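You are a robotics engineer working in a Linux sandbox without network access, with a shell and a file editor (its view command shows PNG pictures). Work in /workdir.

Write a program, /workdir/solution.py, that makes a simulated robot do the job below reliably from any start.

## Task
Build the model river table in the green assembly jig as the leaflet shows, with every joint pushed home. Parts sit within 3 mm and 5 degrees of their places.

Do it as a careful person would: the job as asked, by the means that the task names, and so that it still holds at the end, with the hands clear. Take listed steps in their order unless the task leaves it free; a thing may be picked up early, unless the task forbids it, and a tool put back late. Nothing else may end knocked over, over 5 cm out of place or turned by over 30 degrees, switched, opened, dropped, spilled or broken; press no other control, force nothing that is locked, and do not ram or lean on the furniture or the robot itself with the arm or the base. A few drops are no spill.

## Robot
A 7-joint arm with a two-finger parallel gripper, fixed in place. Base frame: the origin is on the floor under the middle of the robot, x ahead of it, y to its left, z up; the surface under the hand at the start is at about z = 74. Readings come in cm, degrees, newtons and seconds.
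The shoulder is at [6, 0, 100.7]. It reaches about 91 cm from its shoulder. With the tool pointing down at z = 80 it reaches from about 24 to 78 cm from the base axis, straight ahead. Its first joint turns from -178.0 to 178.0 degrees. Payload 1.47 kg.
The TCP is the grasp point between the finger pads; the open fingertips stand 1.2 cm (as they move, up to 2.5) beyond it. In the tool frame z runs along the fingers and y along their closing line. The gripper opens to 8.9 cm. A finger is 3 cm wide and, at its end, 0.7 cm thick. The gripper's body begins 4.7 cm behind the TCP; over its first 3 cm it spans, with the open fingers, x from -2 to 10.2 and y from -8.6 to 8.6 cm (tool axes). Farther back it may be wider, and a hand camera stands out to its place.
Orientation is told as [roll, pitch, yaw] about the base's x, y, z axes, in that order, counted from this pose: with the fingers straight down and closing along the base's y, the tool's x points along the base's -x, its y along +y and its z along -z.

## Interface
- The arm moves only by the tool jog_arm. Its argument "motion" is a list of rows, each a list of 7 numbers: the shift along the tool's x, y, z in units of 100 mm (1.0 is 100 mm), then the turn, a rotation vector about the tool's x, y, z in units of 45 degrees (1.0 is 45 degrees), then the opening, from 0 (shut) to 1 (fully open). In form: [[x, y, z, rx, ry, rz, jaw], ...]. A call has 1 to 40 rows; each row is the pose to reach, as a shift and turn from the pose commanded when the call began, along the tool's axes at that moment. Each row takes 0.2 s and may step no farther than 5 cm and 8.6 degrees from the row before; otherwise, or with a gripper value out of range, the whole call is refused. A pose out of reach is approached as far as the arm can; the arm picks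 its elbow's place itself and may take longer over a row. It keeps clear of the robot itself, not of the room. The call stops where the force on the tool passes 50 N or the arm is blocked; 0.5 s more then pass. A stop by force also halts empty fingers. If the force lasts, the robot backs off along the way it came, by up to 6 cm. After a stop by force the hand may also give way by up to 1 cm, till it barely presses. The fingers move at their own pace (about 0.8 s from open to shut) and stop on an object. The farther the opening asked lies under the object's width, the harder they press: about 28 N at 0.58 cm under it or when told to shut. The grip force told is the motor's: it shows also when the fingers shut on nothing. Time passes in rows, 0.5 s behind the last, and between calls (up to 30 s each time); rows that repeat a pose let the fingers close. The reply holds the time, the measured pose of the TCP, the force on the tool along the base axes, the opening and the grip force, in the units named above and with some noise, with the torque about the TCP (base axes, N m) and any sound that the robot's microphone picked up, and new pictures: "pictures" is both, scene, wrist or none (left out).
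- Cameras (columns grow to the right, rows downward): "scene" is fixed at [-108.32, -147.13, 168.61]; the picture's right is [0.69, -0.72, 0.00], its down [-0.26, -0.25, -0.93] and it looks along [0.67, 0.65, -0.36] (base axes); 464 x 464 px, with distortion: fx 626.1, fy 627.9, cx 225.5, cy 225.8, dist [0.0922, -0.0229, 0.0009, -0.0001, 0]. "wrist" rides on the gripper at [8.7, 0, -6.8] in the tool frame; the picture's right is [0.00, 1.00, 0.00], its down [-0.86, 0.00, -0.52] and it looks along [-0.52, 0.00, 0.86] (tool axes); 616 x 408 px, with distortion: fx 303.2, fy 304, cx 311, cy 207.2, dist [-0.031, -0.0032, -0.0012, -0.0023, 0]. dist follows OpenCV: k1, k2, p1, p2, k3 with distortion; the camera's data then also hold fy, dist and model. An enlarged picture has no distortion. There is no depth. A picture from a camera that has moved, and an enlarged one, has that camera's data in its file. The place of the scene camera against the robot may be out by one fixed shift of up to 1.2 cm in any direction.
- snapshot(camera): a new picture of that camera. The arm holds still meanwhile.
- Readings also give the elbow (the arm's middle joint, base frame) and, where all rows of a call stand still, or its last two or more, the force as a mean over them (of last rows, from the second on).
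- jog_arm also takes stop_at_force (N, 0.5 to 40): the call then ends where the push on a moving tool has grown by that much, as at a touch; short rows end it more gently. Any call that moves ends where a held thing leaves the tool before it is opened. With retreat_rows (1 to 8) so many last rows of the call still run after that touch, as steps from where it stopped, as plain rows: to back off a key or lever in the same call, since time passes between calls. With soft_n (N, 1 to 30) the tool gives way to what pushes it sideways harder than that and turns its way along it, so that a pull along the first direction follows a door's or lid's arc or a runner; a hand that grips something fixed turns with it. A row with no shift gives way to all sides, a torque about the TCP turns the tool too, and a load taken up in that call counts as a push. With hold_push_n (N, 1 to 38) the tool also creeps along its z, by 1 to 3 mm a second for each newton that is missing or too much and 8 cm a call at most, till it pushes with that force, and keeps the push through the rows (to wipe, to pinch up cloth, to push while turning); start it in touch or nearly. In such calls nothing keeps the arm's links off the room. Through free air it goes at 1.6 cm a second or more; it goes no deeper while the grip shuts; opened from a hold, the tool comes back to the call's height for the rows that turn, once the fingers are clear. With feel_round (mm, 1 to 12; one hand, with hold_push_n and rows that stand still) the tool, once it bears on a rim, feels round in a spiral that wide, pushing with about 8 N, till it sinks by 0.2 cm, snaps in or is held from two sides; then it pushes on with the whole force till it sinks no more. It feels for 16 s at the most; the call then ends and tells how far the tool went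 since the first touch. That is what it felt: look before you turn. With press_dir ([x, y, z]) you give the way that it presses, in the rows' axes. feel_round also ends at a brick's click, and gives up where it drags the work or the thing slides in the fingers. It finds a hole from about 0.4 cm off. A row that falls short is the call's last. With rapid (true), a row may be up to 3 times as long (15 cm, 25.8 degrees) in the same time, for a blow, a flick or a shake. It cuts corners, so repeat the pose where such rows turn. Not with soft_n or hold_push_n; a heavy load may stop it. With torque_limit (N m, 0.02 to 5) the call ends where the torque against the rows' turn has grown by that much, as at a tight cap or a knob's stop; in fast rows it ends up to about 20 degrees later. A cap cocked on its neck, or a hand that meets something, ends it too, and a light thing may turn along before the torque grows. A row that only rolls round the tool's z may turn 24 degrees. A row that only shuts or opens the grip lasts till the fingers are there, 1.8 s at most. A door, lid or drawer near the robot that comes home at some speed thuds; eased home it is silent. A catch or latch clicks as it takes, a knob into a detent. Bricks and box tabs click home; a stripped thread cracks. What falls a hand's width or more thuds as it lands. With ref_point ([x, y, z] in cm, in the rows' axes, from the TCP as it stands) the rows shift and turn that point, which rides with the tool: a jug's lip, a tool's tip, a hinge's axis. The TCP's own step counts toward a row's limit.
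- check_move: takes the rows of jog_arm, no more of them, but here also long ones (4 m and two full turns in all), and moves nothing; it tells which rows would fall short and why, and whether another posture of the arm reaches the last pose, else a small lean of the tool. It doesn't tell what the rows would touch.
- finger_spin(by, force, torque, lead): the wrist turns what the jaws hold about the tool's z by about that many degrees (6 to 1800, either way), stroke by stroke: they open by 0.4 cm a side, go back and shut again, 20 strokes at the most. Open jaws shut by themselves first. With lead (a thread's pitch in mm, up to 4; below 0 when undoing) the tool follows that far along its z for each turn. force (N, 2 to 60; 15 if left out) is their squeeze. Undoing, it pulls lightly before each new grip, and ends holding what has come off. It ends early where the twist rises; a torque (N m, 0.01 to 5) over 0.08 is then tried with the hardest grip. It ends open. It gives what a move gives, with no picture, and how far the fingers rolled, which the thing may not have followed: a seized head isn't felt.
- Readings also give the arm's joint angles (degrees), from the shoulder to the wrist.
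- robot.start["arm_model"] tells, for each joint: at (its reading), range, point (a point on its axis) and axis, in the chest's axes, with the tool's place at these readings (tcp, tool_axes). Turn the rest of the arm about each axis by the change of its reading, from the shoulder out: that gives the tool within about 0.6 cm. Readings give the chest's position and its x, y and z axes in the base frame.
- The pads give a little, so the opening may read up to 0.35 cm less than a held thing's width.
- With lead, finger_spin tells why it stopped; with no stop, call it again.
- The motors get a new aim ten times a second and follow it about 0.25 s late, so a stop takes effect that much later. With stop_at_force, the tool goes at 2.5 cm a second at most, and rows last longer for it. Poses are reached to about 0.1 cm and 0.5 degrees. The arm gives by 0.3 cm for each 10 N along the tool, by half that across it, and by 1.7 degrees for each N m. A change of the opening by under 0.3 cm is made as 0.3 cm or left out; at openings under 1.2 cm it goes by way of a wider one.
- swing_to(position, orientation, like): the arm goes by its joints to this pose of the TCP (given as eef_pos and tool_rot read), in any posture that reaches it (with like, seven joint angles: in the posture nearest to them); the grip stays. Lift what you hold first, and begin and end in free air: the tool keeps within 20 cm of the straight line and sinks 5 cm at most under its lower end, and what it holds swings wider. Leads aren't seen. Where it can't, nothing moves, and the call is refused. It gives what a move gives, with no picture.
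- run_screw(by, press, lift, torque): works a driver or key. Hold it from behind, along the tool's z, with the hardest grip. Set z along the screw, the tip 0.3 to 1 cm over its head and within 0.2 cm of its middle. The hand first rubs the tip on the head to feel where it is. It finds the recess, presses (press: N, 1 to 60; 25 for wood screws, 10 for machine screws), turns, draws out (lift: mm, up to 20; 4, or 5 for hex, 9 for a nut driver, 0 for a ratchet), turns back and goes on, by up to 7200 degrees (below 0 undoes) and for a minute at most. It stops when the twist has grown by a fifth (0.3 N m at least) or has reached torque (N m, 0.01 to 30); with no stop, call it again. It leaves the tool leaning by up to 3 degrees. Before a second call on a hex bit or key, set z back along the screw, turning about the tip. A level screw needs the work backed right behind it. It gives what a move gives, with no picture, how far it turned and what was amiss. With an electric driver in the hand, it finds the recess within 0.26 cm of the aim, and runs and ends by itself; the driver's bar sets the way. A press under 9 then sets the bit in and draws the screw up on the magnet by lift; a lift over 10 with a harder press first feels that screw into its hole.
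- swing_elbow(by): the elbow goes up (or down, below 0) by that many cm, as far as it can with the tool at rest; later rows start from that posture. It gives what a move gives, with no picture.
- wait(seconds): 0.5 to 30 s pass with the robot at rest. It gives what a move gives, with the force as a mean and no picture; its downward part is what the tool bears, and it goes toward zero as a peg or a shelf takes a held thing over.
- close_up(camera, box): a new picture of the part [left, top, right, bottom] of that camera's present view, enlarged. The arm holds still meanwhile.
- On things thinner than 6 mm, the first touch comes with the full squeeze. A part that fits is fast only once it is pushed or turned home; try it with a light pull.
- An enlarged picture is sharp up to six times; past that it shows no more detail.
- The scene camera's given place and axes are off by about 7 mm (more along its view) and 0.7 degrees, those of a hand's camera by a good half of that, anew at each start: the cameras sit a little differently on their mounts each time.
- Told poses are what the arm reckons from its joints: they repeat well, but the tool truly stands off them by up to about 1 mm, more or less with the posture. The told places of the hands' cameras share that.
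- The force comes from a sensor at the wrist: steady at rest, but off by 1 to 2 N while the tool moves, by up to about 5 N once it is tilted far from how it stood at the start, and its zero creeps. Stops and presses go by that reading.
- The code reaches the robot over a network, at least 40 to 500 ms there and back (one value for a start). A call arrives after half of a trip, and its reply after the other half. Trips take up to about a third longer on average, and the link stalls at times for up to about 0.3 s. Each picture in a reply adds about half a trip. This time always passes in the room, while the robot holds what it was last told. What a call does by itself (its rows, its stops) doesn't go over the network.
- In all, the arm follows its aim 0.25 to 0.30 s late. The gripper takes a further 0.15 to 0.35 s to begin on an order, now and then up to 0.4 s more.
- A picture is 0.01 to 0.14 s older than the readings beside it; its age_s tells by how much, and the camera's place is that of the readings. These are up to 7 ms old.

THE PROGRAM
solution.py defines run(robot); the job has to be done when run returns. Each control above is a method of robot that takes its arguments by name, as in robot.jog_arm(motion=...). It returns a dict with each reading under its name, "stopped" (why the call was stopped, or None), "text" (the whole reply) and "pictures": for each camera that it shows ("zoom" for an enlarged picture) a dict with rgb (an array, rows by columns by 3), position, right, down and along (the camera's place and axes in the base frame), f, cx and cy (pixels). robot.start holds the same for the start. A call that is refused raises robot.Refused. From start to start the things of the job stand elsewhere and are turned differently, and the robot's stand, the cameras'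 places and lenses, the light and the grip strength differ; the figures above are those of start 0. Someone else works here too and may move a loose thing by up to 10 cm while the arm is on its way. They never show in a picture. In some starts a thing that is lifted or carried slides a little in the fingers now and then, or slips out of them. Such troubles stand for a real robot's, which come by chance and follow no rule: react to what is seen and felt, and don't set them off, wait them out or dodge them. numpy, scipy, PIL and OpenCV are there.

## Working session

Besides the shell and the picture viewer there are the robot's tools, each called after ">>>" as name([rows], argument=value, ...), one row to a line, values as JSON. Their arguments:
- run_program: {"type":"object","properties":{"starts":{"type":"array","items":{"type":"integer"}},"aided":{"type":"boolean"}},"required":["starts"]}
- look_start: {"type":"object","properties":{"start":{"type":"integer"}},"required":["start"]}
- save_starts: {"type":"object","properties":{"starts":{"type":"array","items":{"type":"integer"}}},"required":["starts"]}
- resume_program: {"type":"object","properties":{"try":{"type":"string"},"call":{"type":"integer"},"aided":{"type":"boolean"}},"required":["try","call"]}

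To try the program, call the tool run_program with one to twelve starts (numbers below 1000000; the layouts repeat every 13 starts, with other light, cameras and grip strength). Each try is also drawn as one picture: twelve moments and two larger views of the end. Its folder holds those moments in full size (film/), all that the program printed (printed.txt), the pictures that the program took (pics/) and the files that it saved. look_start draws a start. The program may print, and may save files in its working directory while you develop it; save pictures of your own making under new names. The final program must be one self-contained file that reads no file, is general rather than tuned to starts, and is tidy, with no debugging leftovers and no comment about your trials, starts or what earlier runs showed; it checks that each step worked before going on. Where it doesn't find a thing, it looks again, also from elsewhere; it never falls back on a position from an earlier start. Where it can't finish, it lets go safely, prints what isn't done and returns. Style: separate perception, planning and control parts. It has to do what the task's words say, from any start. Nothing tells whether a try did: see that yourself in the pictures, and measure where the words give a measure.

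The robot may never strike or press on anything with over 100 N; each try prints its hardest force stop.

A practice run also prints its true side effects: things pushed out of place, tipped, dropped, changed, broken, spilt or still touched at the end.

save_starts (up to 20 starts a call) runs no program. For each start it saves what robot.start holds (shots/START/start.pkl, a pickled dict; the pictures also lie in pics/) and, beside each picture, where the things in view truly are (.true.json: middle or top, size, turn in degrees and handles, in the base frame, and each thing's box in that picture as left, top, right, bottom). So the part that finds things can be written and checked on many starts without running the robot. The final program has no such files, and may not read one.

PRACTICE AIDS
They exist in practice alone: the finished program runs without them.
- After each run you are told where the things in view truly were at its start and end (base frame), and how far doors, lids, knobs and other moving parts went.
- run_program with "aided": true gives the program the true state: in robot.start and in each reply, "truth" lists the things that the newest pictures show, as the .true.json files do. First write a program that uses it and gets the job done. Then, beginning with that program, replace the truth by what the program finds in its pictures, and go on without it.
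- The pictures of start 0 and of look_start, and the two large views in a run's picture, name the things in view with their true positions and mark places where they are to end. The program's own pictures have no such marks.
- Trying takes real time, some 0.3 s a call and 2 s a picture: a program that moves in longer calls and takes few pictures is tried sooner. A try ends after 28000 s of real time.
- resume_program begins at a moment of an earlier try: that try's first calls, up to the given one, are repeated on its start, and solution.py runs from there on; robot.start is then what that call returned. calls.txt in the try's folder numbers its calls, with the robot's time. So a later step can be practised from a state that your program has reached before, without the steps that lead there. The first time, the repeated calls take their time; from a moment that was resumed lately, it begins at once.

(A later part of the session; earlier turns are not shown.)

```bash
cd /workdir && sed -n 331,620p src/45_plan.py
```

```text
    found = list(clasps_from_above(thing.kind, thing.pose, askew))
    if thing.pose[2, 2] < 0.5 and thing.kind not in TALL_RESTS:
        found += [grip for grip in clasps_from_above(thing.kind, np.eye(4), False) if thing.pose[2] @ grip.tool[:, 2] < -0.6]
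    return sorted(found, key=lambda grip: grip.cost)


def has_failed(thing, grip):
    """Whether the fingers have already missed the part at much the same place, shutting the same way."""
    tip = thing.pose @ grip.tool @ shift(z=fingertip(grip.width))
    return any(np.linalg.norm(tip[:2, 3] - miss[:2, 3]) < 1.5 and tip[2, 3] > miss[2, 3] - 0.25 and abs(tip[:3, 1] @ miss[:3, 1]) > 0.9
               for miss in thing.misses)


def lowest_point(boxes):
    return (boxes.centres[:, 2] - (np.abs(boxes.axes[:, 2]) * boxes.halves).sum(1)).min()


def view_pose(point, distance, yaw, pitch):
    """The tool's pose from which the camera has the point a little above the picture's middle."""
    attitude = turn(z=yaw) @ turn(y=pitch) @ FINGERS_DOWN
    seen = carry(attitude @ CAMERA_MOUNT, distance * unit(np.array([0, -0.08, 1])))
    return shift(*(point - seen)) @ attitude


def backed(tool, distance):
    return tool @ shift(z=-distance)


class Planner:
    """Checks poses and ways for reach and for room."""
    LOW_THINGS = Boxes.spanning([[(-200, -200, 0), (200, 200, BENCH + 2.5)]])

    def __init__(self, kinematics, world):
        self.kinematics, self.world = kinematics, world

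    def room(self, tool, gap, obstacles, load=None, joints=None):
        """The least gap between the obstacles and the arm with its load; below 0 if out of reach."""
        joints = self.kinematics.posture(tool) if joints is None else joints
        if joints is None:
            return -10.0
        carried = Boxes.joined([hand_boxes(gap)] + ([load] if load else []))
        return Boxes.joined([carried.at(tool), self.kinematics.forearm(joints)]).gap_to(obstacles)

    def opening(self, tool, width, obstacles, slacks, margin=0.08):
        """The widest opening with which the hand can come down to the pose, or leave it; or None."""
        if self.room(tool, width, obstacles) < margin:
            return None
        for slack in slacks:
            gap = min(FULL_GAP, width + 2 * slack)
            if all(self.room(backed(tool, back), gap, obstacles) > margin for back in (0, 2, 4)):
                return gap
        return None

    def raised(self, tool, height, inward=0.0):
        """The pose at that height, drawn towards the shoulder as far as asked or as the reach needs."""
        radius, azimuth = self.kinematics.polar(tool)
        for pull in np.r_[inward + np.array([0, 1, 2, 4, 7, 11, 16]), -2, -4]:
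            pose = turn(z=azimuth) @ shift(x=-min(pull, max(radius - 28, 0))) @ turn(z=-azimuth) @ tool
            pose[2, 3] = max(height, tool[2, 3])
            joints = self.kinematics.posture(pose)
            if joints is not None:
                return pose, joints
        return None

    def is_clear(self, start, end, gap, obstacles, load):
        """Whether the straight way keeps clear of the obstacles, or at least comes no nearer than its start."""
        margin = min(0.5, self.room(start, gap, obstacles, load) - 0.1)
        return all(self.room(pose, gap, obstacles, load) >= margin for pose in between(start, end, 1.0))

    def overhead(self, pose):
        """An easy pose high over the bench, in the same direction from the shoulder."""
        azimuth = self.kinematics.polar(pose)[1]
        return shift(*self.kinematics.shoulder[:2]) @ turn(z=azimuth) @ shift(42, 0, BENCH + 42) @ turn(z=180) @ FINGERS_DOWN

    def way_down(self, goal, gap, obstacles, load=None, step=3.0):
        """A route to the goal from overhead, at the last along the fingers if need be; or None."""
        for pose in (backed(goal, distance) for distance in (0, 5, 10)):
            if self.is_clear(goal, pose, gap, obstacles, load) and (arch := self.arch(self.overhead(goal), pose, gap, obstacles, load, step)):
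                return [self.overhead(goal)] + arch[0], arch[1] + between(pose, goal, 1.0)
        return None

    def route(self, start, goal, gap, obstacles, load=None, step=3.0):
        """Poses from the start to over the goal, and poses down to the goal; or None."""
        if direct := self.arch(start, goal, gap, obstacles, load, step):
            return direct
        forth = self.way_down(goal, gap, obstacles, load, step)
        back = forth and self.way_down(start, gap, obstacles, load, step)
        over = back and self.arch(back[0][0], forth[0][0], gap, obstacles, load, step)
        return over and ((back[0] + back[1])[::-1] + over[0] + over[1] + forth[0], forth[1])

    def arch(self, start, goal, gap, obstacles, load, step):
        """A route straight up, across as low as there is room for, and straight down."""
        lowest, underneath = min(start[2, 3], goal[2, 3]), Boxes.joined([obstacles, self.LOW_THINGS])
        for rise, inward in itertools.product((0, 2, 4, 7, 10, 14, 19, 25, 32, 40), (0, 8, 18)):
            first, second = (self.raised(pose, lowest + rise, inward) for pose in (start, goal))
            if first is None or second is None:
                continue
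            across = self.sweep(first[1], second[1], step)
            if (all(self.room(pose, gap, underneath, load, joints) >= 1.5 for pose, joints in across[::-1])
                    and self.is_clear(start, first[0], gap, obstacles, load) and self.is_clear(goal, second[0], gap, obstacles, load)):
                return (between(start, first[0], step) + [pose for pose, _ in across[1:-1]] + [second[0]],
                        between(second[0], goal, step))
        return None

    def sweep(self, first, second, step):
        """Poses and joints on the even way between two postures, no step longer than asked."""
        count = int(np.abs(second - first).max() / 7) + 2
        while True:
            postures = np.linspace(first, second, count)
            poses = [self.kinematics.forward(joints)[0] for joints in postures]
            longest = np.max([np.divide(difference(a, b), (step, 7.5)) for a, b in zip(poses, poses[1:])])
            if longest <= 1:
                return list(zip(poses, postures))
            count = int(count * longest) + 1

    def viewpoint(self, point, distance, pitch, facing):
        """A view pose with room, looking as nearly as can be along the heading `facing`; or None."""
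        obstacles = self.world.obstacles()
        for farther, offset in itertools.product((1, 1.3), (0, 20, -20, 45, -45, 70, -70)):
            pose = view_pose(point, distance * farther, facing + offset, pitch)
            if self.room(pose, FULL_GAP, obstacles) > 1.5:
                return pose
        return None

    def best_views(self, thing, count):
        """View poses from different sides, from which most of a part's edges can be seen."""
        shape, obstacles, views = thing.kind.shape, self.world.obstacles(), []
        points, occluders = carry(thing.pose, shape.points[::3]), [(shape, thing.pose)] + occluding(self.world.others(), thing)
        for facing, pitch in itertools.product(range(0, 360, 20), (5, -12, -27, -42)):
            poses = (view_pose(thing.middle, distance + 0.4 * shape.size.max(), facing, pitch) for distance in (15, 21))
            pose = next((pose for pose in poses if self.room(pose, FULL_GAP, obstacles) > 1.5), None)
            if pose is not None:
                views.append((in_sight((pose @ CAMERA_MOUNT)[:3, 3], points, occluders).sum(), facing, pose))
        chosen = {}
        for _, facing, pose in sorted(views, key=lambda view: -view[0]):
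            if len(chosen) < count and all(abs(wrap(facing - other)) > 55 for other in chosen):
                chosen[facing] = pose
        return list(chosen.values())

    def worth_searching(self, points):
        """Where a lost thing may be and can be reached: not far from the others, and high up only near the jig."""
        high = (points[..., 2] > BENCH + 12) & (np.linalg.norm(points[..., :2] - self.world.jig.middle[:2], axis=-1) > 20)
        return self.world.on_bench(points, 8) & (np.linalg.norm(points[..., :2] - self.kinematics.shoulder[:2], axis=-1) < 74) & ~high

    def can_fetch(self, thing, grip, opening, obstacles):
        """Whether the hand can come down to this grip, and then lift the part and carry it off."""
        tool, load = thing.pose @ grip.tool, thing.kind.shape.boxes.at(invert(grip.shut))
        lifted = shift(z=2.0) @ tool
        return (self.is_clear(tool, lifted, grip.width, obstacles, load) and self.way_down(lifted, grip.width, obstacles, load)
                and self.way_down(backed(tool, 4), opening, Boxes.joined([obstacles, thing.boxes])))

    def choose_grip(self, thing, step):
        """A grip, its opening, and the seat, that leave room both where the part lies and where it goes."""
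        obstacles = self.world.obstacles(thing)
        for grip in grips(thing.kind):
            tool = thing.pose @ grip.tool
            opening = tool[2, 2] < -0.6 and not has_failed(thing, grip) and self.opening(tool, grip.width, obstacles, (0.8, 0.5, 0.25))
            seats = [seat for seat in self.world.seats(step) if opening and self.can_fit(step, seat, grip.tool, grip.width, obstacles)]
            if seats and self.can_fetch(thing, grip, opening, obstacles):
                return grip, opening, min(seats, key=lambda seat: abs(self.kinematics.posture(seat @ grip.tool)[6]))
        return None

    def can_fit(self, step, seat, tool, width, obstacles, margin=0.08):
        """Whether a part can be taken to its seat and let go, with the tool at this pose in the part's frame."""
        last = shift(z=release_height(step, tool, width)) @ seat @ tool
        return (self.opening(last, width, obstacles, (0.3,), margin) is not None
                and self.room(shift(z=step.entry + 2) @ seat @ tool, width, obstacles) > margin)

    def choose_clasp(self, thing, choices=None):
        """A grip and its opening by which a part can be lifted and taken away."""
        shape, obstacles = thing.kind.shape, self.world.obstacles(thing)
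        neighbours = Boxes.joined(other.boxes for other in self.world.others(thing))
        least, dead_ends = min(0.3, thing.boxes.gap_to(neighbours) - 0.01), []
        for grip in clasps(thing) if choices is None else choices:
            tool, hand, load = thing.pose @ grip.tool, hand_boxes(grip.width), shape.boxes.at(invert(grip.shut))
            rest = on_bench(thing.kind, rests(thing.kind, grip.shut)[0][1], thing.middle)
            if (has_failed(thing, grip) or min(lowest_point(hand.at(tool)), lowest_point(hand.at(rest @ grip.shut))) < BENCH + 0.2
                    or hand.at(tool).gap_to(obstacles) < 0.2 or hand_boxes(grip.width + 0.6).gap_to(load) < 0.03
                    or load.at(tool).gap_to(neighbours) < least or bite(thing.kind, grip.shut, grip.width) < 0.35
                    or self.room(tool, grip.width, obstacles) < 0.2):
                continue
            free = [gap for gap in np.arange(grip.width, FULL_GAP, 0.2) if hand_boxes(gap).at(tool).gap_to(thing.boxes) > 0.05]
            opening = free and self.opening(tool, free[0], obstacles, (0.6, 0.3))
            if opening and all(difference(tool, other)[1] > 9 for other in dead_ends):
                if self.can_fetch(thing, grip, opening, obstacles):
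                    return grip, opening
                dead_ends.append(tool)
        return None

    def can_take(self, thing):
        return bool(self.choose_grip(thing, self.world.last_step(thing.kind)) or self.choose_clasp(thing))

    def within(self, world):
        return Planner(self.kinematics, world)

    def hemmed_in(self):
        """A part beside the jig that can be moved now, but could not be taken for its step once the table has grown."""
        world = self.world
        for thing in world.parts():
            if thing.seat is None and thing.moves < 2 and thing.boxes.gap_to(world.jig.boxes, 10) < 10:
                later = self.within(world.before_fitting(thing))
                if not later.choose_grip(thing, world.last_step(thing.kind)) and self.choose_clasp(thing):
                    return thing
        return None

    def in_the_way(self, thing):
        """A loose part that can be moved and that, alone or with others nearer, keeps the hand from this one."""
        near = sorted((other for other in self.world.parts() if other.seat is None and other is not thing),
                      key=lambda other: other.boxes.gap_to(thing.boxes, 30))[:5]
        for count in range(1, len(near) + 1):
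            if self.within(self.world.without(near[:count])).can_take(thing):
                return next((other for other in near[:count][::-1] if self.choose_clasp(other)), None)
        return None

    def free_spots(self, thing, attitude, away_from):
        """Poses on the bench with room all round for a part in this attitude; the nearest first."""
        world, shoulder = self.world, self.kinematics.shoulder[:2]
        around = Boxes.joined([world.clutter] + [other.boxes for other in world.others(thing)] + [other.boxes.grown(20) for other in away_from])
        grid = np.array(list(itertools.product(np.arange(-65, 66, 2.5), repeat=2))) + shoulder
        radii = np.linalg.norm(grid - shoulder, axis=1)
        grid = grid[world.on_bench(grid) & (radii > 30) & (radii < 64)]
        grid = grid[np.argsort(np.linalg.norm(grid - thing.middle[:2], axis=1))]
        change = thing.pose @ invert(attitude)
        nearest = heading([change[0, 0] + change[1, 1], change[1, 0] - change[0, 1]])
        tall = np.ptp(carry(attitude, thing.kind.shape.vertices)[:, 2]) > 4
        for margin, point in itertools.product((10, 6, 3, 1.5)[0 if tall else 2:], grid):
            if Boxes.spanning([[(*point, BENCH), (*point, BENCH + 1)]]).gap_to(around, margin) >= margin:
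                for angle in (0, 30, -30, 60, -60, 90, -90, 135, -135, 180):
                    pose = on_bench(thing.kind, turn(z=nearest + angle) @ attitude, point)
                    boxes = thing.kind.shape.boxes.at(pose)
                    if world.on_bench(boxes.corners()).all() and boxes.gap_to(around, margin) >= margin:
                        yield pose

    def choose_spot(self, thing, hold, width, away_from=()):
        """A free place for the held part, where it can be taken for its step, or else be tipped further towards upright."""
        kind, world, held = thing.kind, self.world, Grip(0, invert(hold), width)
        obstacles = world.obstacles(thing)
        now, later = self.within(world.without([thing])), self.within(world.before_fitting(thing).without([thing]))
        for tips, attitude in rests(kind, held.tool):
            lying = Thing(kind, on_bench(kind, attitude, thing.middle))
            if lowest_point(hand_boxes(width).at(lying.pose @ held.tool)) < BENCH + 0.1:
                continue
            onward = [grip for grip in clasps(lying, askew=False) if rests(kind, grip.shut)[0][0] < tips]
            for placed in (Thing(kind, pose) for pose in self.free_spots(thing, attitude, away_from)):
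                opening = self.opening(placed.pose @ held.tool, width, obstacles, (0.9,))
                if (opening and (now.choose_clasp(placed, onward) if tips else later.choose_grip(placed, world.last_step(kind)))
                        and self.can_fetch(placed, held, opening, obstacles)):
                    return placed.pose
        return None

    def ways_out(self, thing):
        """Level shifts that give a loose part clearly more room and meet nothing on the way; the best first."""
        neighbours, found = Boxes.joined(other.boxes for other in self.world.others(thing)), []
        now = thing.boxes.gap_to(neighbours, 4)
        for angle in range(0, 360, 6):
            for length in range(1, 31):
                way = shift(*turn(z=angle)[:3, 0] * length)
                boxes = thing.boxes.at(way)
                room = boxes.gap_to(neighbours, 4)
                if room < min(now - 0.15, 0.2):
                    break
                if room > max(now, 0) + 0.7 and self.world.on_bench(boxes.corners(), 2).all():
                    found.append((room - 0.08 * length, way))
        return [way for _, way in sorted(found, key=lambda entry: -entry[0])]

    def choose_drag(self, thing):
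        """The pose in which the shut fingers touch the top of a loose part, and the shift that draws it clear; or None."""
        obstacles, tops = self.world.obstacles(thing), []
        for handle in handles(thing.kind):
            over = (thing.pose @ handle.frame)[:3, 3] + (0, 0, 40)
            tops.append(over - (0, 0, thing.boxes.first_hit(over, np.array([[0, 0, -1.0]]))[0]))
        tops = sorted((top for top in tops if top[2] > BENCH), key=lambda top: np.linalg.norm((top - thing.middle)[:2]))
        tools = [shift(*top) @ pinch(0, 0, 0, 0, yaw, lean) for lean in (0, -15, 15, -30, 30) for top in tops[:4] for yaw in range(0, 360, 30)]
        tools = [tool for tool in tools if self.room(tool, 0, obstacles) > 0.2]
        for way, tool in itertools.product(self.ways_out(thing)[:40], tools):
            if (all(self.room(pose, 0, obstacles) > 0.2 for pose in between(tool, way @ tool, 1.5)[::-1])
                    and all(self.way_down(shift(z=1.5) @ end, 0, obstacles) for end in (tool, way @ tool))):
                return tool, way
        return None

    def choose_press(self, thing, point):
        """The pose in which the shut fingers touch a fitted part at this point of its top; or None."""
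        obstacles, base = self.world.obstacles(thing), heading(thing.pose[:3, 0])
        for offset, lean, yaw in itertools.product((0, -0.6, 0.6, -1.2, 1.2, -1.7, 1.7), (0, -6, 6), (0, 180, 90, 270)):
            tool = shift(*point) @ turn(z=base + yaw) @ pinch(offset, 0, 0, 0, 0, lean)
            if all(self.room(shift(z=height) @ tool, 0, obstacles) > 0.03 for height in (0.1, 1.5, 3, 5)):
                return tool
        return None
```

```bash
cd /workdir && cat src/60_arm.py src/65_eye.py src/70_hand.py
```

```text
# ======================================================================================
# Control
# ======================================================================================

class Arm:
    """Sends moves to the robot and keeps track of the commanded pose, `aim`."""

    def __init__(self, robot):
        self.robot = robot
        self.kinematics = Kinematics(robot.start)
        self.reading = robot.start
        self.aim = self.pose
        self.opening = min(FULL_GAP, self.gap)

    @property
    def pose(self):
        rotation = Rotation.from_euler("xyz", self.reading["tool_rot"], degrees=True).as_matrix()
        return make_pose(self.reading["eef_pos"], rotation) @ FINGERS_DOWN

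    @property
    def gap(self):
        return self.reading["finger_gap"]

    def send(self, poses, **options):
        """One call, with a row for each pose. Tells whether it ran to its end."""
        back = invert(self.aim)
        rows = [np.r_[twist_of(back @ pose) / [10, 10, 10, 45, 45, 45], self.opening / FULL_GAP].tolist() for pose in poses]
        self.reading = self.robot.jog_arm(motion=rows, **{"pictures": "none", **options})
        distance, angle = difference(self.pose, poses[-1])
        ended = not self.reading["stopped"] and distance < 1.5 and angle < 4
        self.aim = poses[-1] if ended else self.nearest_on([self.aim] + poses)
        ended or log("stopped:", self.reading["stopped"], distance, angle, self.reading["contact_force"], self.gap)
        return ended

    def nearest_on(self, poses):
        """A stopped call leaves the aim on the rows' line, as far along as the tool got."""
        line, reached = [pose for a, b in zip(poses, poses[1:]) for pose in [a] + between(a, b, 0.05, 0.5)], self.pose
        nearest = min(line, key=lambda pose: np.dot(difference(pose, reached), (1, 0.1)))
        return nearest if np.dot(difference(nearest, reached), (1, 0.1)) < 0.5 else reached

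    def follow(self, poses, **options):
        """Goes through the poses, in as many calls as that takes."""
        batch = []
        for pose in poses:
            if len(batch) == 40 or (batch and difference(self.aim, pose)[1] > 150):
                if not self.send(batch, **options):
                    return False
                batch = []
            batch.append(pose)
        return self.send(batch, **options)

    def rest(self, rows=2, **options):
        return self.send([self.aim] * rows, **options)

    def set_opening(self, gap):
        if gap != self.opening:
            self.opening = gap
            self.rest(1)
            self.rest(2)

    def swing(self, goal):
        """Goes by the joints, into the posture with the elbow above the line to the hand; tells whether the arm could."""
        joints = self.kinematics.posture(goal)
        if joints is None:
            return False
        angles = Rotation.from_matrix((goal @ FINGERS_DOWN)[:3, :3]).as_euler("xyz", degrees=True)
        try:
            self.reading = self.robot.swing_to(position=goal[:3, 3].tolist(), orientation=angles.tolist(), like=joints.tolist())
        except self.robot.Refused:
            return False
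        self.aim = self.pose if self.reading["stopped"] else goal
        return not self.reading["stopped"]

    def raise_elbow(self, allowed):
        """Rows let the elbow stray aside; beyond the allowed angle it is brought back. Tells whether nothing stopped that."""
        joints = self.kinematics.posture(self.aim)
        if joints is not None and np.abs(wrap(joints - self.reading["joint angles"])).max() > allowed:
            np.abs(wrap(joints - self.reading["joint angles"])).max() > 40 and log("swing by", joints - self.reading["joint angles"])
            self.swing(self.aim)
        return not self.reading["stopped"]


class Eye:
    """Takes pictures with the hand camera and measures things in them."""

    def __init__(self, arm):
        self.arm = arm
        self.mount_error = np.eye(4)
        self.mount_readings = []    # how far the camera's told place on the tool lies from the usual one
        self.tint = bench_tint(self.shot(arm.robot.start["pictures"]["wrist"]))

    def shot(self, picture, enlarged=False):
        if not enlarged:
            self.mount_readings.append(twist_of(invert(self.arm.pose @ CAMERA_MOUNT) @ told_pose(picture)))
        mount = CAMERA_MOUNT @ pose_of(np.median(self.mount_readings, axis=0))
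        return Shot(picture, self.mount_error, self.arm.gap, mount, enlarged)

    def look(self):
        self.arm.rest(3, pictures="wrist")
        return self.shot(self.arm.reading["pictures"]["wrist"])

    def enlarge(self, wide, pixel, factor):
        size = np.array(wide.rgb.shape[1::-1], float)
        corner = np.clip(pixel - size / factor / 2, 0, size - size / factor)
        reply = self.arm.robot.close_up(camera="wrist", box=np.r_[corner, corner + size / factor].tolist())
        return self.shot(reply["pictures"]["zoom"], enlarged=True)

    def details(self, wide, points, most):
        """Enlarged pictures that between them show most of the points."""
        pixels, depth = wide.project(points)
        factor = np.clip(np.median(depth) / wide.focal[0] / 0.018, 2, 6)
        half = np.array(wide.rgb.shape[1::-1]) / factor / 2 * 0.92
        shots, left = [], pixels
        while len(shots) < most and len(left) > 0.08 * len(pixels):
            middles = np.concatenate([left[::5] + half * offset for offset in ((0, 0), (0, 0.8), (0, -0.8), (0.8, 0), (-0.8, 0))])
            inside = (np.abs(left - middles[:, None]) < half).all(2)
            chosen = inside[inside.sum(1).argmax()]
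            shots.append(self.enlarge(wide, (left[chosen].min(0) + left[chosen].max(0)) / 2, factor))
            left = left[~chosen]
        return shots

    def photograph(self, things, others, most=3, wide=None):
        """The present view, and enlarged pictures of what it shows of the things."""
        wide = wide or self.look()
        points = np.concatenate([carry(thing.pose, thing.kind.shape.points[visible_edges(thing.kind.shape, thing.pose, wide, occluding(others, thing))])
                                 for thing in things])
        return [wide] + (self.details(wide, points, most) if len(points) >= 8 else [])


class Hand:
    """Moves the hand, and the part in it, among the things on the bench."""
    STRETCH = 13                # rows of a long way after which the elbow and the hold are checked
    NUDGES = ((0, 0), (0, 0), (0.1, 0), (-0.1, 0), (0, 0.1), (0, -0.1), (0.17, 0.12), (-0.17, -0.12), (0.17, -0.12), (-0.17, 0.12))

    def __init__(self, arm, eye, planner):
        self.arm, self.eye, self.planner, self.world = arm, eye, planner, planner.world
        self.held = None        # the part in the fingers,
        self.hold = None        # its pose in the tool's frame,
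        self.width = 0.0        # its width between them,
        self.origin = None      # and the pose that it was taken from

    def move(self, poses, **options):
        """Tells whether the move ran to its end."""
        ended = self.arm.follow(poses, **options)
        self.check_hold(ended)
        return ended

    def line(self, goal, step, **options):
        return self.move(between(self.arm.aim, goal, step), **options)

    def check_hold(self, ended=True):
        if self.held is None:
            return
        if not ended:
            self.arm.rest(3)
        self.held.pose = self.arm.pose @ self.hold
        if self.arm.gap < 0.5 * self.width:
            thing, self.held = self.held, None
            thing.lost = True
            raise Trouble(f"the {thing.kind.name} slipped out of the fingers")

    def travel(self, goal):
        gap, load = (self.width, self.held.kind.shape.boxes.at(self.hold)) if self.held else (self.arm.opening, None)
        route = self.planner.route(self.arm.aim, goal, gap, self.world.obstacles(self.held), load)
        if route is None:
            raise Trouble("there is no clear way")
        across, down = route
        for first in range(0, len(across), self.STRETCH):
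            ended = self.move(across[first:first + self.STRETCH]) and self.arm.raise_elbow(15 if across[first + self.STRETCH:] else 2)
            self.check_hold(ended)
            if not ended:
                raise Trouble("a move was stopped on the way")
        if not self.move(down):
            raise Trouble("a move was stopped on the way down")

    def withdraw(self, distance=4.0):
        """Backs out along the fingers, or else straight up, as far as there is room."""
        start, obstacles = self.arm.aim, self.world.obstacles(self.held)
        ways = [between(start, goal, 1.0) for goal in (backed(start, distance), shift(z=distance) @ start, backed(start, distance / 2))]
        self.move(max(ways, key=lambda way: min(0.08, *(self.planner.room(pose, self.arm.gap, obstacles) for pose in way))))

    def take(self, thing, grip, opening):
        """Takes a part and lifts it a little."""
        arm, goal, name = self.arm, thing.pose @ grip.tool, thing.kind.name
        arm.set_opening(opening)
        self.travel(backed(goal, 4))
        arrived = self.line(goal, 0.5, stop_at_force=8)
        fit = refit(thing, [self.eye.look()], self.world.others(thing), IN_PLACE, 0.4)
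        log("at grip", name, grip.cost, opening, arrived, twist_of(invert(goal) @ arm.pose), fit.support, fit.weakest, twist_of(invert(thing.pose) @ fit.pose))
        if arrived and fit.sound:
            arm.set_opening(0)
            log("shut", arm.gap, grip.width, arm.reading["gripper_force"], arm.reading["contact_force"])
            if -0.45 < arm.gap - grip.width < opening - grip.width - 0.2:
                return self.lift(thing, grip)
            arm.set_opening(opening)
        if fit.sound:
            thing.misses += (goal @ shift(z=fingertip(grip.width)),)
        self.withdraw()
        thing.lost = True
        raise Trouble(f"the fingers missed the {name}")

    def lift(self, thing, grip):
        """Lifts a gripped part a little; if it can't be seen there, or has nearly slid out, it is put back."""
        arm, start = self.arm, self.arm.aim
        self.held, self.width, self.origin = thing, arm.gap, thing.pose
        self.hold = invert(arm.pose) @ thing.pose @ grip.settling
        self.line(shift(z=2.0) @ start, 0.5, stop_at_force=20)
        if self.measure_hold() and bite(thing.kind, invert(self.hold), self.width) > min(0.6, 0.6 * bite(thing.kind, grip.shut, grip.width)):
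            return
        self.line(start, 0.15, stop_at_force=4)
        self.release()
        thing.lost = True
        raise Trouble(f"the {thing.kind.name} is not held well")

    def measure_hold(self):
        """Finds how the part sits in the fingers; tells whether the pictures showed it."""
        thing, wide = self.held, self.eye.look()
        self.check_hold()
        thing.pose, others = wide.tool @ self.hold, self.world.others(thing)
        shots = self.eye.photograph([thing], others, wide=wide)
        fit = fit_held(thing, wide.tool, shots, others)
        keep("hold", thing, self.world, shots, fit)
        log("hold", twist_of(invert(wide.tool) @ fit.pose @ invert(self.hold)), fit.support, fit.weakest)
        if fit.sound:
            thing.pose, self.hold = fit.pose, invert(wide.tool) @ fit.pose
        return fit.sound

    def lower(self, poses, force, step=0.15):
        """Takes the held part through the poses, till it meets something."""
        tools = [self.arm.aim] + [pose @ invert(self.hold) for pose in poses]
        return self.move([tool for a, b in zip(tools, tools[1:]) for tool in between(a, b, step, 0.5)], stop_at_force=force)

    def release(self):
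        thing, obstacles = self.held, self.world.obstacles(self.held)
        self.held = None
        self.arm.set_opening(self.planner.opening(self.arm.aim, self.width, obstacles, (0.9, 0.6, 0.45)) or self.width + 0.6)
        self.withdraw()
        return thing

    def confirm_hold(self, step, seat):
        if not (self.measure_hold() and self.planner.can_fit(step, seat, invert(self.hold), self.width, self.world.obstacles(self.held), -0.1)):
            raise Trouble(f"the {step.kind.name} has shifted in the fingers")

    def insert(self, step, seat):
        """Takes the held part to its joint, puts it in and lets it go."""
        self.travel(self.world.target(step, seat, step.entry + 2.0) @ invert(self.hold))
        if not (self.start_wedge if step.kind is WEDGE else self.sink)(step, seat):
            raise Trouble(f"the {step.kind.name} does not go into its joint")
        self.held.step, self.held.seat = step, seat
        if step.spread:
            self.lower([shift(*self.world.outward(step) * step.spread) @ seat], 4, 0.1)
            self.arm.rest(3)
            log("spread", twist_of(invert(self.world.jig.pose) @ self.arm.pose @ self.hold), self.arm.reading["contact_force"])
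            self.held.pose = shift(*self.world.outward(step) * min(step.spread, 0.08)) @ seat
        if self.world.lean and len(self.world.fitted(WALNUT)) == 2:
            self.world.set_lean(0.0)
            self.lower([self.held.seat], 6, 0.1)
        self.release()

    def sink(self, step, seat):
        """Lowers the held part into its joint; where it meets the rim, it tries again a little aside."""
        world = self.world
        for nudge in self.NUDGES:
            self.confirm_hold(step, seat)
            lowest = release_height(step, invert(self.hold), self.width)
            aside = shift(*world.jig.pose[:3, :2] @ nudge)
            way = [aside @ pose for pose in world.way_in(step, seat, lowest - step.overtravel)]
            self.lower(way[:1], 5, 0.5)
            self.arm.rest(2)
            log("hover", nudge, twist_of(invert(way[0]) @ self.arm.pose @ self.hold))
            self.lower(way[1:], 4)
            height = self.height_over(seat) - lowest
            log("down", height, twist_of(invert(way[-1]) @ self.held.pose), self.arm.reading["contact_force"])
            if height > 0.15 and self.measure_hold():
                height = self.height_over(seat) - lowest
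            if 0.15 < height < min(0.9, step.entry - 0.3):
                self.lower([shift(z=-height - step.overtravel) @ self.held.pose], step.push, 0.1)
                height = self.height_over(seat) - lowest
                log("pushed", height, twist_of(invert(way[-1]) @ self.held.pose), self.arm.reading["contact_force"])
            if height < min(0.9, step.entry - 0.3):
                self.held.pose = shift(z=-lowest) @ self.held.pose
                return True
            self.lower([pose for pose in way[::-1] if pose[2, 3] > self.held.pose[2, 3] + 0.2] + [shift(z=0.7) @ way[0]], 15, 0.4)
        return False

    def start_wedge(self, step, seat):
        """Lowers a wedge till its tip is just past the floor of the leg's notch; it is let go there and pressed afterwards.

        The tip feels its way outward over that floor, so that it passes close to the leg's face. Farther
        out or deeper down, the stiff fingers would force the joint open and the wedge would drop too far.
        """
        world, outward, sideways = self.world, -0.08, [0, 0, 0.05, -0.05, 0, 0.1, -0.1, 0.15, -0.15]
        while sideways and outward < 0.25:
            self.confirm_hold(step, seat)
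            aside = world.outward(step) * outward + world.jig.pose[:3, 1] * sideways[0]
            over = shift(*aside) @ shift(z=step.entry + 0.5) @ world.target(step, seat)
            self.lower([over], 5, 0.5)
            self.trim(over)
            start = self.arm.aim
            log("wedge over", outward, sideways[0], twist_of(invert(world.jig.pose) @ self.arm.pose @ self.hold), self.arm.reading["contact_force"])
            ended = self.line(shift(z=0.6 - self.height_over(seat)) @ start, 0.15, stop_at_force=3)
            self.check_hold(ended=False)
            log("wedge down", ended, twist_of(invert(world.jig.pose) @ self.arm.pose @ self.hold), self.arm.reading["contact_force"])
            if ended and self.height_over(seat) < 0.8:
                return True
            on_stretcher = self.height_over(seat) > 1.5
            outward += 0.035 * (outward < 0 or not on_stretcher)
            sideways = sideways[int(on_stretcher):]
            self.line(shift(z=1.0) @ start, 0.4)
        return False

    def trim(self, pose):
        """Brings the held part's lower end exactly to where this pose has it.

        The arm stops only on a grid of poses; leaning the part a little shifts that grid against its end.
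        """
        trials = []
        for direction in (None, 0, 180, 90, 270, 45, 225, 135, 315, 22, 202, 112, 292):
            lean = np.eye(4) if direction is None else turn(*0.5 * turn(z=direction)[:3, 0])
            self.move([pose @ lean @ invert(self.hold)] * 3)
            trials.append((np.linalg.norm(self.held.pose[:2, 3] - pose[:2, 3]), self.arm.pose))
            if trials[-1][0] < 0.025:
                break
        log("trim", np.array([trial[0] for trial in trials]))
        self.move([min(trials, key=lambda trial: trial[0])[1]] * 3)

    def height_over(self, seat):
        return self.held.middle[2] - carry(seat, self.held.kind.shape.centre)[2]

    def set_down(self, pose):
        self.travel(shift(z=2.0) @ pose @ invert(self.hold))
        self.measure_hold()
        self.lower([shift(z=1.5) @ pose], 5, 0.5)
        self.lower([shift(z=-0.2) @ pose], 4)
        self.held.pose = pose
        self.release()

    def set_down_here(self):
        """Lowers the held part till something bears it, and lets it go."""
        self.lower([shift(z=BENCH - 0.2 - lowest_point(self.held.boxes)) @ self.held.pose], 4, 0.3)
        self.release()

    def park(self):
        self.travel(self.planner.overhead(self.arm.aim))

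    def drag(self, thing, tool, way):
        """Sets the shut fingers on a loose part and draws it over the bench."""
        arm = self.arm
        arm.set_opening(0)
        self.travel(shift(z=1.5) @ tool)
        thing.lost = True
        if not self.line(shift(z=-1.0) @ tool, 0.15, stop_at_force=3):
            log("touch", twist_of(invert(tool) @ arm.pose), arm.reading["contact_force"])
            self.line(way @ arm.aim, 0.5, hold_push_n=4, press_dir=(-arm.aim[2, :3]).tolist())
            log("dragged", twist_of(invert(way @ tool) @ arm.pose), arm.reading["contact_force"])
            arm.aim, thing.pose = arm.pose, way @ thing.pose
        self.line(shift(z=3) @ arm.aim, 0.5)

    def press(self, thing):
        """Presses a fitted part home with the shut fingers, where it stands highest."""
        tops, homes = (carry(pose, thing.step.pads) for pose in (thing.pose, thing.seat))
        for pad in np.argsort(homes[:, 2] - tops[:, 2]):
            height, tool = tops[pad, 2] - homes[pad, 2], self.planner.choose_press(thing, tops[pad])
            if height > 0.12 and tool is not None:
                self.arm.set_opening(0)
                self.travel(shift(z=1.5) @ tool)
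                self.line(shift(z=-height - thing.step.overtravel - 0.1) @ tool, 0.1, stop_at_force=thing.step.push)
                log("pressed", height, self.arm.pose[2, 3] - tool[2, 3], self.arm.reading["contact_force"])
                self.line(shift(z=3) @ tool, 0.5)
```

```bash
cd /workdir && cat src/75_scout.py src/80_job.py src/90_run.py dev/x_state.py dev/x_dev.py dev/x_drop.py
```

```text
class Scout:
    """Takes the camera to where it can see things, and keeps the world's record of them true."""
    ON_THE_BENCH = {FOOT: 2, RAIL: 1, STRETCHER: 1, BEARER: 2, WALNUT: 2, RIVER: 1, HOLDER: 1}
    SAFE_HEIGHT = BENCH + 39

    def __init__(self, hand):
        self.hand, self.arm, self.eye, self.planner, self.world = hand, hand.arm, hand.eye, hand.planner, hand.world

    def overviews(self, azimuths, radius=55):
        """Pictures from high above the bench, in those of these directions from the shoulder that the arm can take."""
        arm = self.arm
        for azimuth in azimuths:
            point = carry(shift(*arm.kinematics.shoulder[:2], BENCH) @ turn(z=azimuth), (radius, -10, 0))
            goal = view_pose(point, 51, azimuth - 90, 15)
            if self.visit(goal) if arm.aim[2, 3] < self.SAFE_HEIGHT - 0.5 else arm.swing(goal):
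                yield self.eye.look()

    def sweep(self, radius, offsets):
        return list(self.overviews(self.arm.kinematics.polar(self.world.jig.pose)[1] + np.array(offsets), radius))

    def find_jig(self):
        start = self.arm.kinematics.polar(self.arm.aim)[1]
        for shot in self.overviews(start + np.array([0, 25, -25, 50, -50, 75, -75, 100, -100])):
            if found := identify(PlanView([shot], self.eye.tint, shot.eye, 45), {JIG: 1}, [], calibrated=False):
                return found[0]
        raise Trouble("the jig is nowhere to be seen")

    def survey(self):
        """Finds the jig, the leaflet and the parts, and measures how the camera sits on the hand."""
        arm, world, eye = self.arm, self.world, self.eye
        arm.set_opening(FULL_GAP)
        self.hand.line(shift(z=max(0, self.SAFE_HEIGHT - arm.aim[2, 3])) @ arm.aim, 3.0)
        jig = world.jig = self.find_jig()
        plan = PlanView(self.sweep(55, range(-54, 73, 18)), eye.tint, jig.middle, 72)
        jig.pose = (identify(plan, {JIG: 1}, [], calibrated=False) or [jig])[0].pose
        jig.pose = max(jig.pose, jig.pose @ turn(z=180), key=lambda pose: pose[:2, 1] @ jig.middle[:2])
        self.take_stock(plan, calibrated=False)
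        self.calibrate()
        for shot in plan.shots:
            shot.pose = shot.told @ eye.mount_error
        self.take_stock(plan, calibrated=True)
        for radius in (53, 42):
            if self.missing():
                plan.shots += self.sweep(radius, range(-81, 100, 18))
                self.take_stock(plan, calibrated=True)
        if self.missing():
            raise Trouble("not found: " + ", ".join(kind.name for kind in self.missing()))
        world.clutter = find_clutter(plan, world.things)
        world.set_bounds()

    def missing(self):
        counts = {kind: count - len(self.world.loose(kind)) for kind, count in self.ON_THE_BENCH.items()}
        return {kind: count for kind, count in counts.items() if count}

    def take_stock(self, plan, calibrated):
        """Lists afresh what the pictures show round the jig."""
        world = self.world
        world.things = [world.jig] + find_leaflet(plan, world.jig.pose)
        while found := identify(plan, self.missing(), world.things, calibrated):
            world.things += found
        for holder in world.loose(HOLDER):
            world.things += holder_contents(plan.shots, holder, self.eye.tint)

    def calibrate(self):
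        """Looks at the jig's four screws from all round, with the jig now to the left and now to the right."""
        jig, eye, views = self.world.jig, self.eye, []
        azimuth, screws = self.arm.kinematics.polar(jig.pose)[1], carry(jig.pose, JIG_SCREWS)
        for turned, distance in ((0, 24), (27, 28), (-14, 22)):
            for yaw, pitch, ahead, aside in ((45, 0, 0, 10), (45, 15, -4, -10), (135, 22, 0, -10), (135, -10, 3, 10),
                                             (225, 22, -4, 10), (225, -10, 3, -10), (315, 0, 3, -10), (315, 15, 0, 10)):
                point = jig.pose[:3, 3] + carry(turn(z=azimuth + yaw + turned), (ahead, aside, 0))
                if self.visit(view_pose(point, distance, azimuth + yaw + turned, pitch)):
                    wide = eye.look()
                    shots = [(eye.enlarge(wide, wide.project(screws[screw])[0], 6), screw) for screw in np.nonzero(wide.sees(screws))[0]]
                    crosses = [(shot, screw, screw_cross(shot, screws[screw], eye.tint)) for shot, screw in shots]
                    views.append([cross for cross in crosses if cross[2] is not None])
            if sum(map(len, views)) >= 20:
                mount_error, pose, misses = calibrate(views, jig.pose)
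                log("calibration", np.median(eye.mount_readings, axis=0), [len(view) for view in views], twist_of(mount_error), twist_of(pose), np.percentile(misses, [50, 80, 100]))
                if (misses < 0.04).sum() >= 19:
                    eye.mount_error, jig.pose, jig.seat = mount_error, pose, pose
                    return
        raise Trouble("the camera could not be measured against the jig")

    def visit(self, pose):
        """Goes to a view pose, if there is room there and a way to it, and spreads the fingers so that they hide little."""
        arm, obstacles = self.arm, self.world.obstacles()
        if (pose is None or min(self.planner.room(pose, gap, obstacles) for gap in (arm.opening, FULL_GAP)) < 0.5
                or not self.planner.route(arm.aim, pose, arm.opening, obstacles)):
            return False
        self.hand.travel(pose)
        arm.set_opening(FULL_GAP)
        return True

    def sight(self, thing, grip):
        """Measures a loose part closely, from above the grip that is meant for it."""
        goal, others = thing.pose @ grip.tool, self.world.others(thing)
        poses = [self.planner.raised(backed(goal, back), goal[2, 3] + height) for back, height in ((4, 8), (8, 12), (12, 17))]
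        if not (any(self.visit(raised[0]) for raised in poses if raised) or any(map(self.visit, self.planner.best_views(thing, 3)))):
            raise Trouble(f"there is no view of the {thing.kind.name}")
        shots = self.eye.photograph([thing], others)
        fit = fit_loose(thing, shots, others)
        keep("sight", thing, self.world, shots, fit)
        log("sight", thing.kind.name, twist_of(invert(thing.pose) @ fit.pose), fit.support, fit.weakest)
        if not fit.sound:
            thing.lost = True
            raise Trouble(f"the {thing.kind.name} is not where it was")
        thing.pose = fit.pose

    def photograph(self, things, poses):
        return [shot for pose in poses if self.visit(pose) for shot in self.eye.photograph(things, self.world.others())]

    def inspect(self, things):
        """Measures fitted parts, a single one from two sides, several from four; in doubt it looks again."""
        world = self.world
        corners = np.concatenate([thing.boxes.corners() for thing in things])
        middle, size = (corners.min(0) + corners.max(0)) / 2, np.ptp(corners, axis=0).max()
        outer = carry(invert(world.jig.pose), middle)[0]
        views = (((-40, -25), (35, -30), (145, -30), (220, -25)) if len(things) > 1 else ((225, -5), (140, -15)) if outer > 3
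                 else ((-45, -5), (40, -15)) if outer < -3 else ((-55, -5), (235, -15)))
        shots = self.photograph(things, [self.planner.viewpoint(middle, 15 + 0.4 * size, pitch, heading(world.jig.pose[:3, 0]) + facing)
                                         for facing, pitch in views])
        if world.lean or (world.fitted(WALNUT) and not world.fitted(RIVER)):
            self.measure_lean(shots)
        fits = []
        for thing in things:
            fit, seen = fit_in_place(thing, shots, world.others(thing)), shots
            if not shows_home(fit, thing) or fit.spread[:3].max() > 0.06:
                log("doubt", thing.kind.name, twist_of(invert(thing.seat) @ fit.pose), fit.support, fit.weakest, fit.seen, fit.spread)
                seen = shots + self.photograph([thing], self.planner.best_views(thing, 2))
                fit = fit_in_place(thing, seen, world.others(thing))
            keep("inspect", thing, world, seen, fit)
            log("inspect", thing.kind.name, twist_of(invert(world.jig.pose) @ fit.pose @ invert(thing.seat) @ world.jig.pose @ shift(*(thing.step.seat @ shift(*thing.kind.shape.centre))[:3, 3])) - np.r_[(thing.step.seat @ shift(*thing.kind.shape.centre))[:3, 3], 0, 0, 0], fit.support, fit.weakest, fit.seen, fit.spread[:3].max())
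            fits.append(fit)
        return fits

    def measure_lean(self, shots):
        """Finds from the bearers how far the trestle has tipped."""
        world, bearers, trials = self.world, self.world.fitted(BEARER), []
        for lean in (0, -2, 2, -4, 4):
            world.set_lean(lean)
            fits = [refit(bearer, shots, world.others(bearer), IN_PLACE, 0.4) for bearer in bearers]
            trials.append((sum(fit.support * fit.weakest for fit in fits), fits))
        fits = max(trials, key=lambda trial: trial[0])[1]
        rises = [np.sign(fit.pose[:3, 0] @ world.jig.pose[:3, 1]) * fit.pose[:3, 0] @ world.jig.pose[:3, 2] for fit in fits if fit.sound]
        world.set_lean(np.degrees(np.mean(rises)) if rises and len(world.fitted(WALNUT)) == 1 else 0.0)
        log("lean", world.lean, np.degrees(rises), np.array([trial[0] for trial in trials]))
        for bearer, fit in zip(bearers, fits):
            bearer.pose = fit.pose if fit.sound else bearer.pose

    def search(self, thing):
        """Looks for a lost thing round where it was last, then over the whole bench."""
        world = self.world
        self.look_round(thing.middle)
        for radius in (55, 42):
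            if not thing.lost:
                return
            shots = self.sweep(radius, range(-81, 100, 18))
            space = SpaceView(shots, self.eye.tint, thing.kind.material, world.others(thing), self.planner.worth_searching, world.jig.middle, 72, 0.7)
            for _ in range(3):
                places = space.places(thing.kind.shape)
                if thing.lost and places and places[0][0] > 0.35:
                    point = carry(places[0][1], thing.kind.shape.centre)
                    log("overview", radius, places[0][0], point)
                    space.clear(point, 6)
                    self.look_round(point)
        if thing.lost:
            raise Trouble(f"the {thing.kind.name} is nowhere to be seen")

    def look_round(self, point):
        """Looks at a place from all sides, for whatever is lost."""
        point = np.r_[point[:2], BENCH + 2]
        azimuth = self.arm.kinematics.polar(shift(*point))[1]
        views = ((60, 0), (110, 22), (170, -5), (240, 5), (290, -5), (360, -10))
        shots = [self.eye.look() for turned, pitch in views if self.visit(self.planner.viewpoint(point, 35, pitch, azimuth + turned))]
        self.check_loose(shots, point)
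        for thing in sorted(self.world.things, key=lambda thing: thing.kind is not HOLDER):
            if thing.lost:
                self.recognise(thing, shots, point)

    def recognise(self, thing, shots, point):
        """If the pictures seem to show a lost thing near the point, it is measured from close by."""
        world, others = self.world, self.world.others(thing)
        places = SpaceView(shots, self.eye.tint, thing.kind.material, others, self.planner.worth_searching, point, 25, 0.4).places(thing.kind.shape)
        fits = fit_anyhow(thing, places, shots, others)
        keep("search", thing, world, shots, fits[0] if fits else Fit(thing.pose))
        log("search", thing.kind.name, len(shots), [round(place[0], 2) for place in places[:1]], np.array([fit.support for fit in fits[:8]]))
        if not fits or fits[0].support < 0.4:
            return
        found = Thing(thing.kind, fits[0].pose)
        world.things.append(found)
        try:
            shots = self.photograph([found], self.planner.best_views(found, 3))
        finally:
            world.things.remove(found)
        fit = best_first([fit_loose(Thing(thing.kind, fit.pose), shots, others) for fit in fits[:6]])[0]
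        keep("found", thing, world, shots, fit)
        log("found", twist_of(fit.pose @ shift(*thing.kind.shape.centre)), fit.pose[2, :3], fit.support, fit.weakest)
        if fit.sound:
            world.put(thing, fit.pose)

    def check_loose(self, shots, point):
        """Loose things near the point may have been knocked: those that the pictures don't show are lost."""
        for thing in self.world.others():
            if thing.seat is None and thing.kind is not LEAFLET and thing.boxes.gap_to(Boxes.spanning([[point, point]]), 18) < 18:
                fit = fit_loose(thing, shots, self.world.others(thing))
                log("loose", thing.kind.name, fit.support, fit.weakest, fit.seen, difference(fit.pose, thing.pose)[0])
                thing.lost = is_missing(fit)
                thing.pose = fit.pose if fit.sound else thing.pose


# ======================================================================================
# The job
# ======================================================================================

class Job:
    """Works through the leaflet; after a setback it looks again and goes on from what it finds."""
    SETBACKS = 10               # at one step
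    MOVES = 8                   # of one part from place to place on the bench

    def __init__(self, robot):
        self.world = World()
        arm = Arm(robot)
        self.planner = Planner(arm.kinematics, self.world)
        self.hand = Hand(arm, Eye(arm), self.planner)
        self.scout = Scout(self.hand)
        self.review_due = False     # all fitted parts have to be looked over before the work goes on

    def build(self):
        """Tells whether the table was finished."""
        setbacks = collections.Counter()
        while max(setbacks.values(), default=0) < self.SETBACKS:
            try:
                if not self.advance():
                    return True
                checkpoint(self)
            except Exception as error:
                setbacks[len(self.world.open_steps())] += 1
                print(f"Setback: {error}.")
                isinstance(error, Trouble) or log(traceback.format_exc()[-1500:])
                checkpoint(self)
        return False

    def wind_up(self):
        """Sets down whatever is still held, and takes the hand clear of the bench."""
        hand = self.hand
        for action in (self.put_away, hand.set_down_here, hand.park):
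            try:
                if hand.held or action == hand.park:
                    action()
            except Exception as error:
                print(f"Setback: {error}.")

    def advance(self):
        """Does the next thing that is due; tells whether there was one."""
        world, steps = self.world, self.world.open_steps()
        lost = [thing for thing in world.things if thing.lost]
        if world.area is None:
            self.scout.survey()
        elif self.hand.held:
            self.put_away()
        elif lost:
            self.scout.search(lost[0])
        elif steps and (seated := world.find_seated()):
            thing, thing.step, thing.seat = seated
            self.review_due = True
        elif self.review_due and world.fitted():
            self.secure(world.fitted())
            self.review_due = False
        elif not steps:
            return False
        elif thing := self.planner.hemmed_in():
            self.relocate(thing)
        else:
            self.fit(world.next_step())
        return True

    def fit(self, step):
        """Fits a part for the step, or else moves what has to be moved before it can."""
        world, planner = self.world, self.planner
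        parts = sorted(world.loose(step.kind), key=lambda thing: planner.kinematics.polar(thing.pose)[0])
        for thing in parts:
            if choice := planner.choose_grip(thing, step):
                log("==== step", self.world.steps.index(step), step.kind.name, "t", self.hand.arm.reading["time_s"])
                self.scout.sight(thing, choice[0])
                if choice := planner.choose_grip(thing, step):
                    grip, opening, seat = choice
                    self.hand.take(thing, grip, opening)
                    self.review_due = True
                    self.hand.insert(step, seat)
                    self.secure([thing] + (world.fitted(BEARER) if step.kind is WALNUT else []))
                    self.review_due = step.kind in (STRETCHER, WEDGE, RIVER) or (step.kind is BEARER and not world.loose(BEARER))
                    return
        for thing in parts:
            clasp = planner.choose_clasp(thing)
            firm = clasp and not thing.misses and bite(thing.kind, clasp[0].shut, clasp[0].width) > 0.7
            if not firm and thing.moves < self.MOVES // 2 and (drag := planner.choose_drag(thing)):
                log("==== drag", thing.kind.name, drag[1][:2, 3], drag[0][:3, 2], "t", self.hand.arm.reading["time_s"])
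                thing.moves += 1
                return self.hand.drag(thing, *drag)
            if clasp:
                return self.relocate(thing)
        for thing in parts:
            if neighbour := planner.in_the_way(thing):
                return self.relocate(neighbour, away_from=[thing])
        parts[0].lost, parts[0].misses = True, ()
        raise Trouble(f"the hand can't get at the {step.kind.name}")

    def relocate(self, thing, away_from=()):
        log("==== relocate", thing.kind.name, "t", self.hand.arm.reading["time_s"])
        thing.moves += 1
        self.scout.sight(thing, self.planner.choose_clasp(thing)[0])
        clasp = self.planner.choose_clasp(thing)
        if clasp is None or thing.moves > self.MOVES:
            raise Trouble(f"the {thing.kind.name} can't be brought to where it can be taken")
        log("clasp", clasp[0].cost, clasp[1], (thing.pose @ clasp[0].tool)[:3, 2], clasp[0].tool[:3, 3])
        self.hand.take(thing, *clasp)
        self.put_away(away_from)

    def put_away(self, away_from=()):
        """Sets the held part down where it can be taken for its step."""
        hand = self.hand
        spot = self.planner.choose_spot(hand.held, hand.hold, hand.width, away_from)
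        log("spot", None if spot is None else twist_of(spot))
        hand.set_down(hand.origin if spot is None else spot)

    def secure(self, things):
        """Checks that fitted parts are home, presses those that stand proud, and gives up those that are out."""
        for thing, fit in zip(things, self.scout.inspect(things)):
            for presses_left in (2, 1, 0):
                if fit.sound:
                    thing.pose = fit.pose
                if not (fit.sound and presses_left and stands_proud(thing)):
                    break
                self.hand.press(thing)
                fit, = self.scout.inspect([thing])
            if is_missing(fit) or not is_home(thing):
                self.world.loosen(thing)
                thing.lost = not fit.sound
                raise Trouble(f"the {thing.kind.name} is not in its seat")


def run(robot):
    job = Job(robot)
    finished = job.build()
    job.wind_up()
    if finished:
        print("The table is built, and every part was seen in its seat.")
    else:
        print("Not done:", ", ".join(f"fitting a {step.kind.name}" for step in job.world.open_steps()) or "the last check")


import pickle, os, sys, time, traceback, types
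np.set_printoptions(precision=2, suppress=True, linewidth=200)
KINDS = {k.name: k for k in (FOOT, RAIL, LEG, STRETCHER, WEDGE, BEARER, WALNUT, RIVER, JIG, HOLDER, LEAFLET)}
_G = globals()
class _P(pickle.Pickler):
    def persistent_id(self, o):
        if isinstance(o, Kind): return ('kind', o.name)
        if o is getattr(self, 'robot', self): return ('robot',)
        if isinstance(o, type) and _G.get(o.__name__) is o and o.__module__ == _G['__name__']: return ('class', o.__name__)
        if isinstance(o, Step): return ('step', self.steps.index(o))
        if isinstance(o, dict) and 'eef_pos' in o: return ('reading', [(k, v) for k, v in o.items() if k in ('eef_pos', 'tool_rot', 'finger_gap', 'time_s', 'contact_force')])
        if isinstance(o, Shot): return ('shot', {k: v for k, v in vars(o).items() if k != '_blurred'})
class _U(pickle.Unpickler):
    def persistent_load(self, i):
        if i[0] == 'shot':
            s = Shot.__new__(Shot); s.__dict__.update(i[1]); s._blurred = {}; return s
        return {'kind': lambda: KINDS[i[1]], 'robot': lambda: self.robot, 'class': lambda: _G[i[1]], 'step': lambda: self.steps[i[1]], 'reading': lambda: dict(i[1])}[i[0]]()
def dump(obj, f, world, robot=None):
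    with open(f, 'wb') as h:
        p = _P(h); p.steps = world.steps
        if robot is not None: p.robot = robot
        p.dump(obj)
def undump(f, robot=None):
    u = _U(open(f, 'rb')); u.robot = robot; u.steps = leaflet_steps(); return u.load()
_N = [0, 0]
def log(*a):
    print(*[round(float(x), 2) if isinstance(x, (float, np.floating)) else x for x in a])
def keep(tag, thing, world, shots, fit):
    _N[0] += 1
    if tag == 'inspect' and shots is _LAST[0]: shots = _LAST[1]
    else: _LAST[:] = [shots, _N[0]]
    dump(dict(thing=thing, pose=fit.pose, world=world, shots=shots), f'k{_N[0]:03d}_{tag}_{thing.kind.name.replace(" ", "")}.pkl', world)
    print(f'[k{_N[0]}]', end=' ')
_LAST = [None, 0]
_CALLS = [0]
class Counting:
    def __init__(self, robot): self._r = robot
    def __getattr__(self, n):
        v = getattr(self._r, n)
        if n in ('jog_arm', 'swing_to', 'close_up', 'snapshot', 'check_move', 'wait'):
            def f(**k):
                r = v(**k)
                _CALLS[0] += 1
                return r
            return f
        return v
def checkpoint(job):
    dump(job, f'c{_CALLS[0]:04d}.pkl', job.world, job.hand.arm.robot)
    print(f'[c{_CALLS[0]}]')
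RESUME = None
_run, _Job = run, Job
def run(robot):
    global Job
    robot = Counting(robot)
    if RESUME:
        job = undump(RESUME, robot); job.hand.arm.reading = robot.start; _CALLS[0] = int(RESUME[-8:-4])
        def Job(robot):
            global Job
            Job = _Job
            return job
    _Job.SETBACKS = 4
    _run(robot)
    print('cpu', round(time.process_time()))
DROPS = {}   # step index -> share of the way
_insert, _move = Hand.insert, Hand.move
def _drop_insert(self, step, seat):
    k = self.world.steps.index(step)
    done = self.world.__dict__.setdefault('dropped', set())
    if k in DROPS and k not in done:
        done.add(k)
        goal = self.world.target(step, seat, step.entry + 2.0) @ invert(self.hold)
        across, down = self.planner.route(self.arm.aim, goal, self.width, self.world.obstacles(self.held), self.held.kind.shape.boxes.at(self.hold))
        way = across + down
        way = way[:max(1, int(len(way) * DROPS[k]))]
        self.arm.follow(way[:-1]) if len(way) > 1 else None
        self.arm.opening = self.width + 1.0
        self.arm.follow([way[-1]] * 4)
        print('DROPPED', step.kind.name, 'at', (self.arm.pose @ self.hold @ shift(*step.kind.shape.centre))[:3, 3])
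        self.arm.set_opening(0)
        self.check_hold(False)
    return _insert(self, step, seat)
Hand.insert = _drop_insert
```

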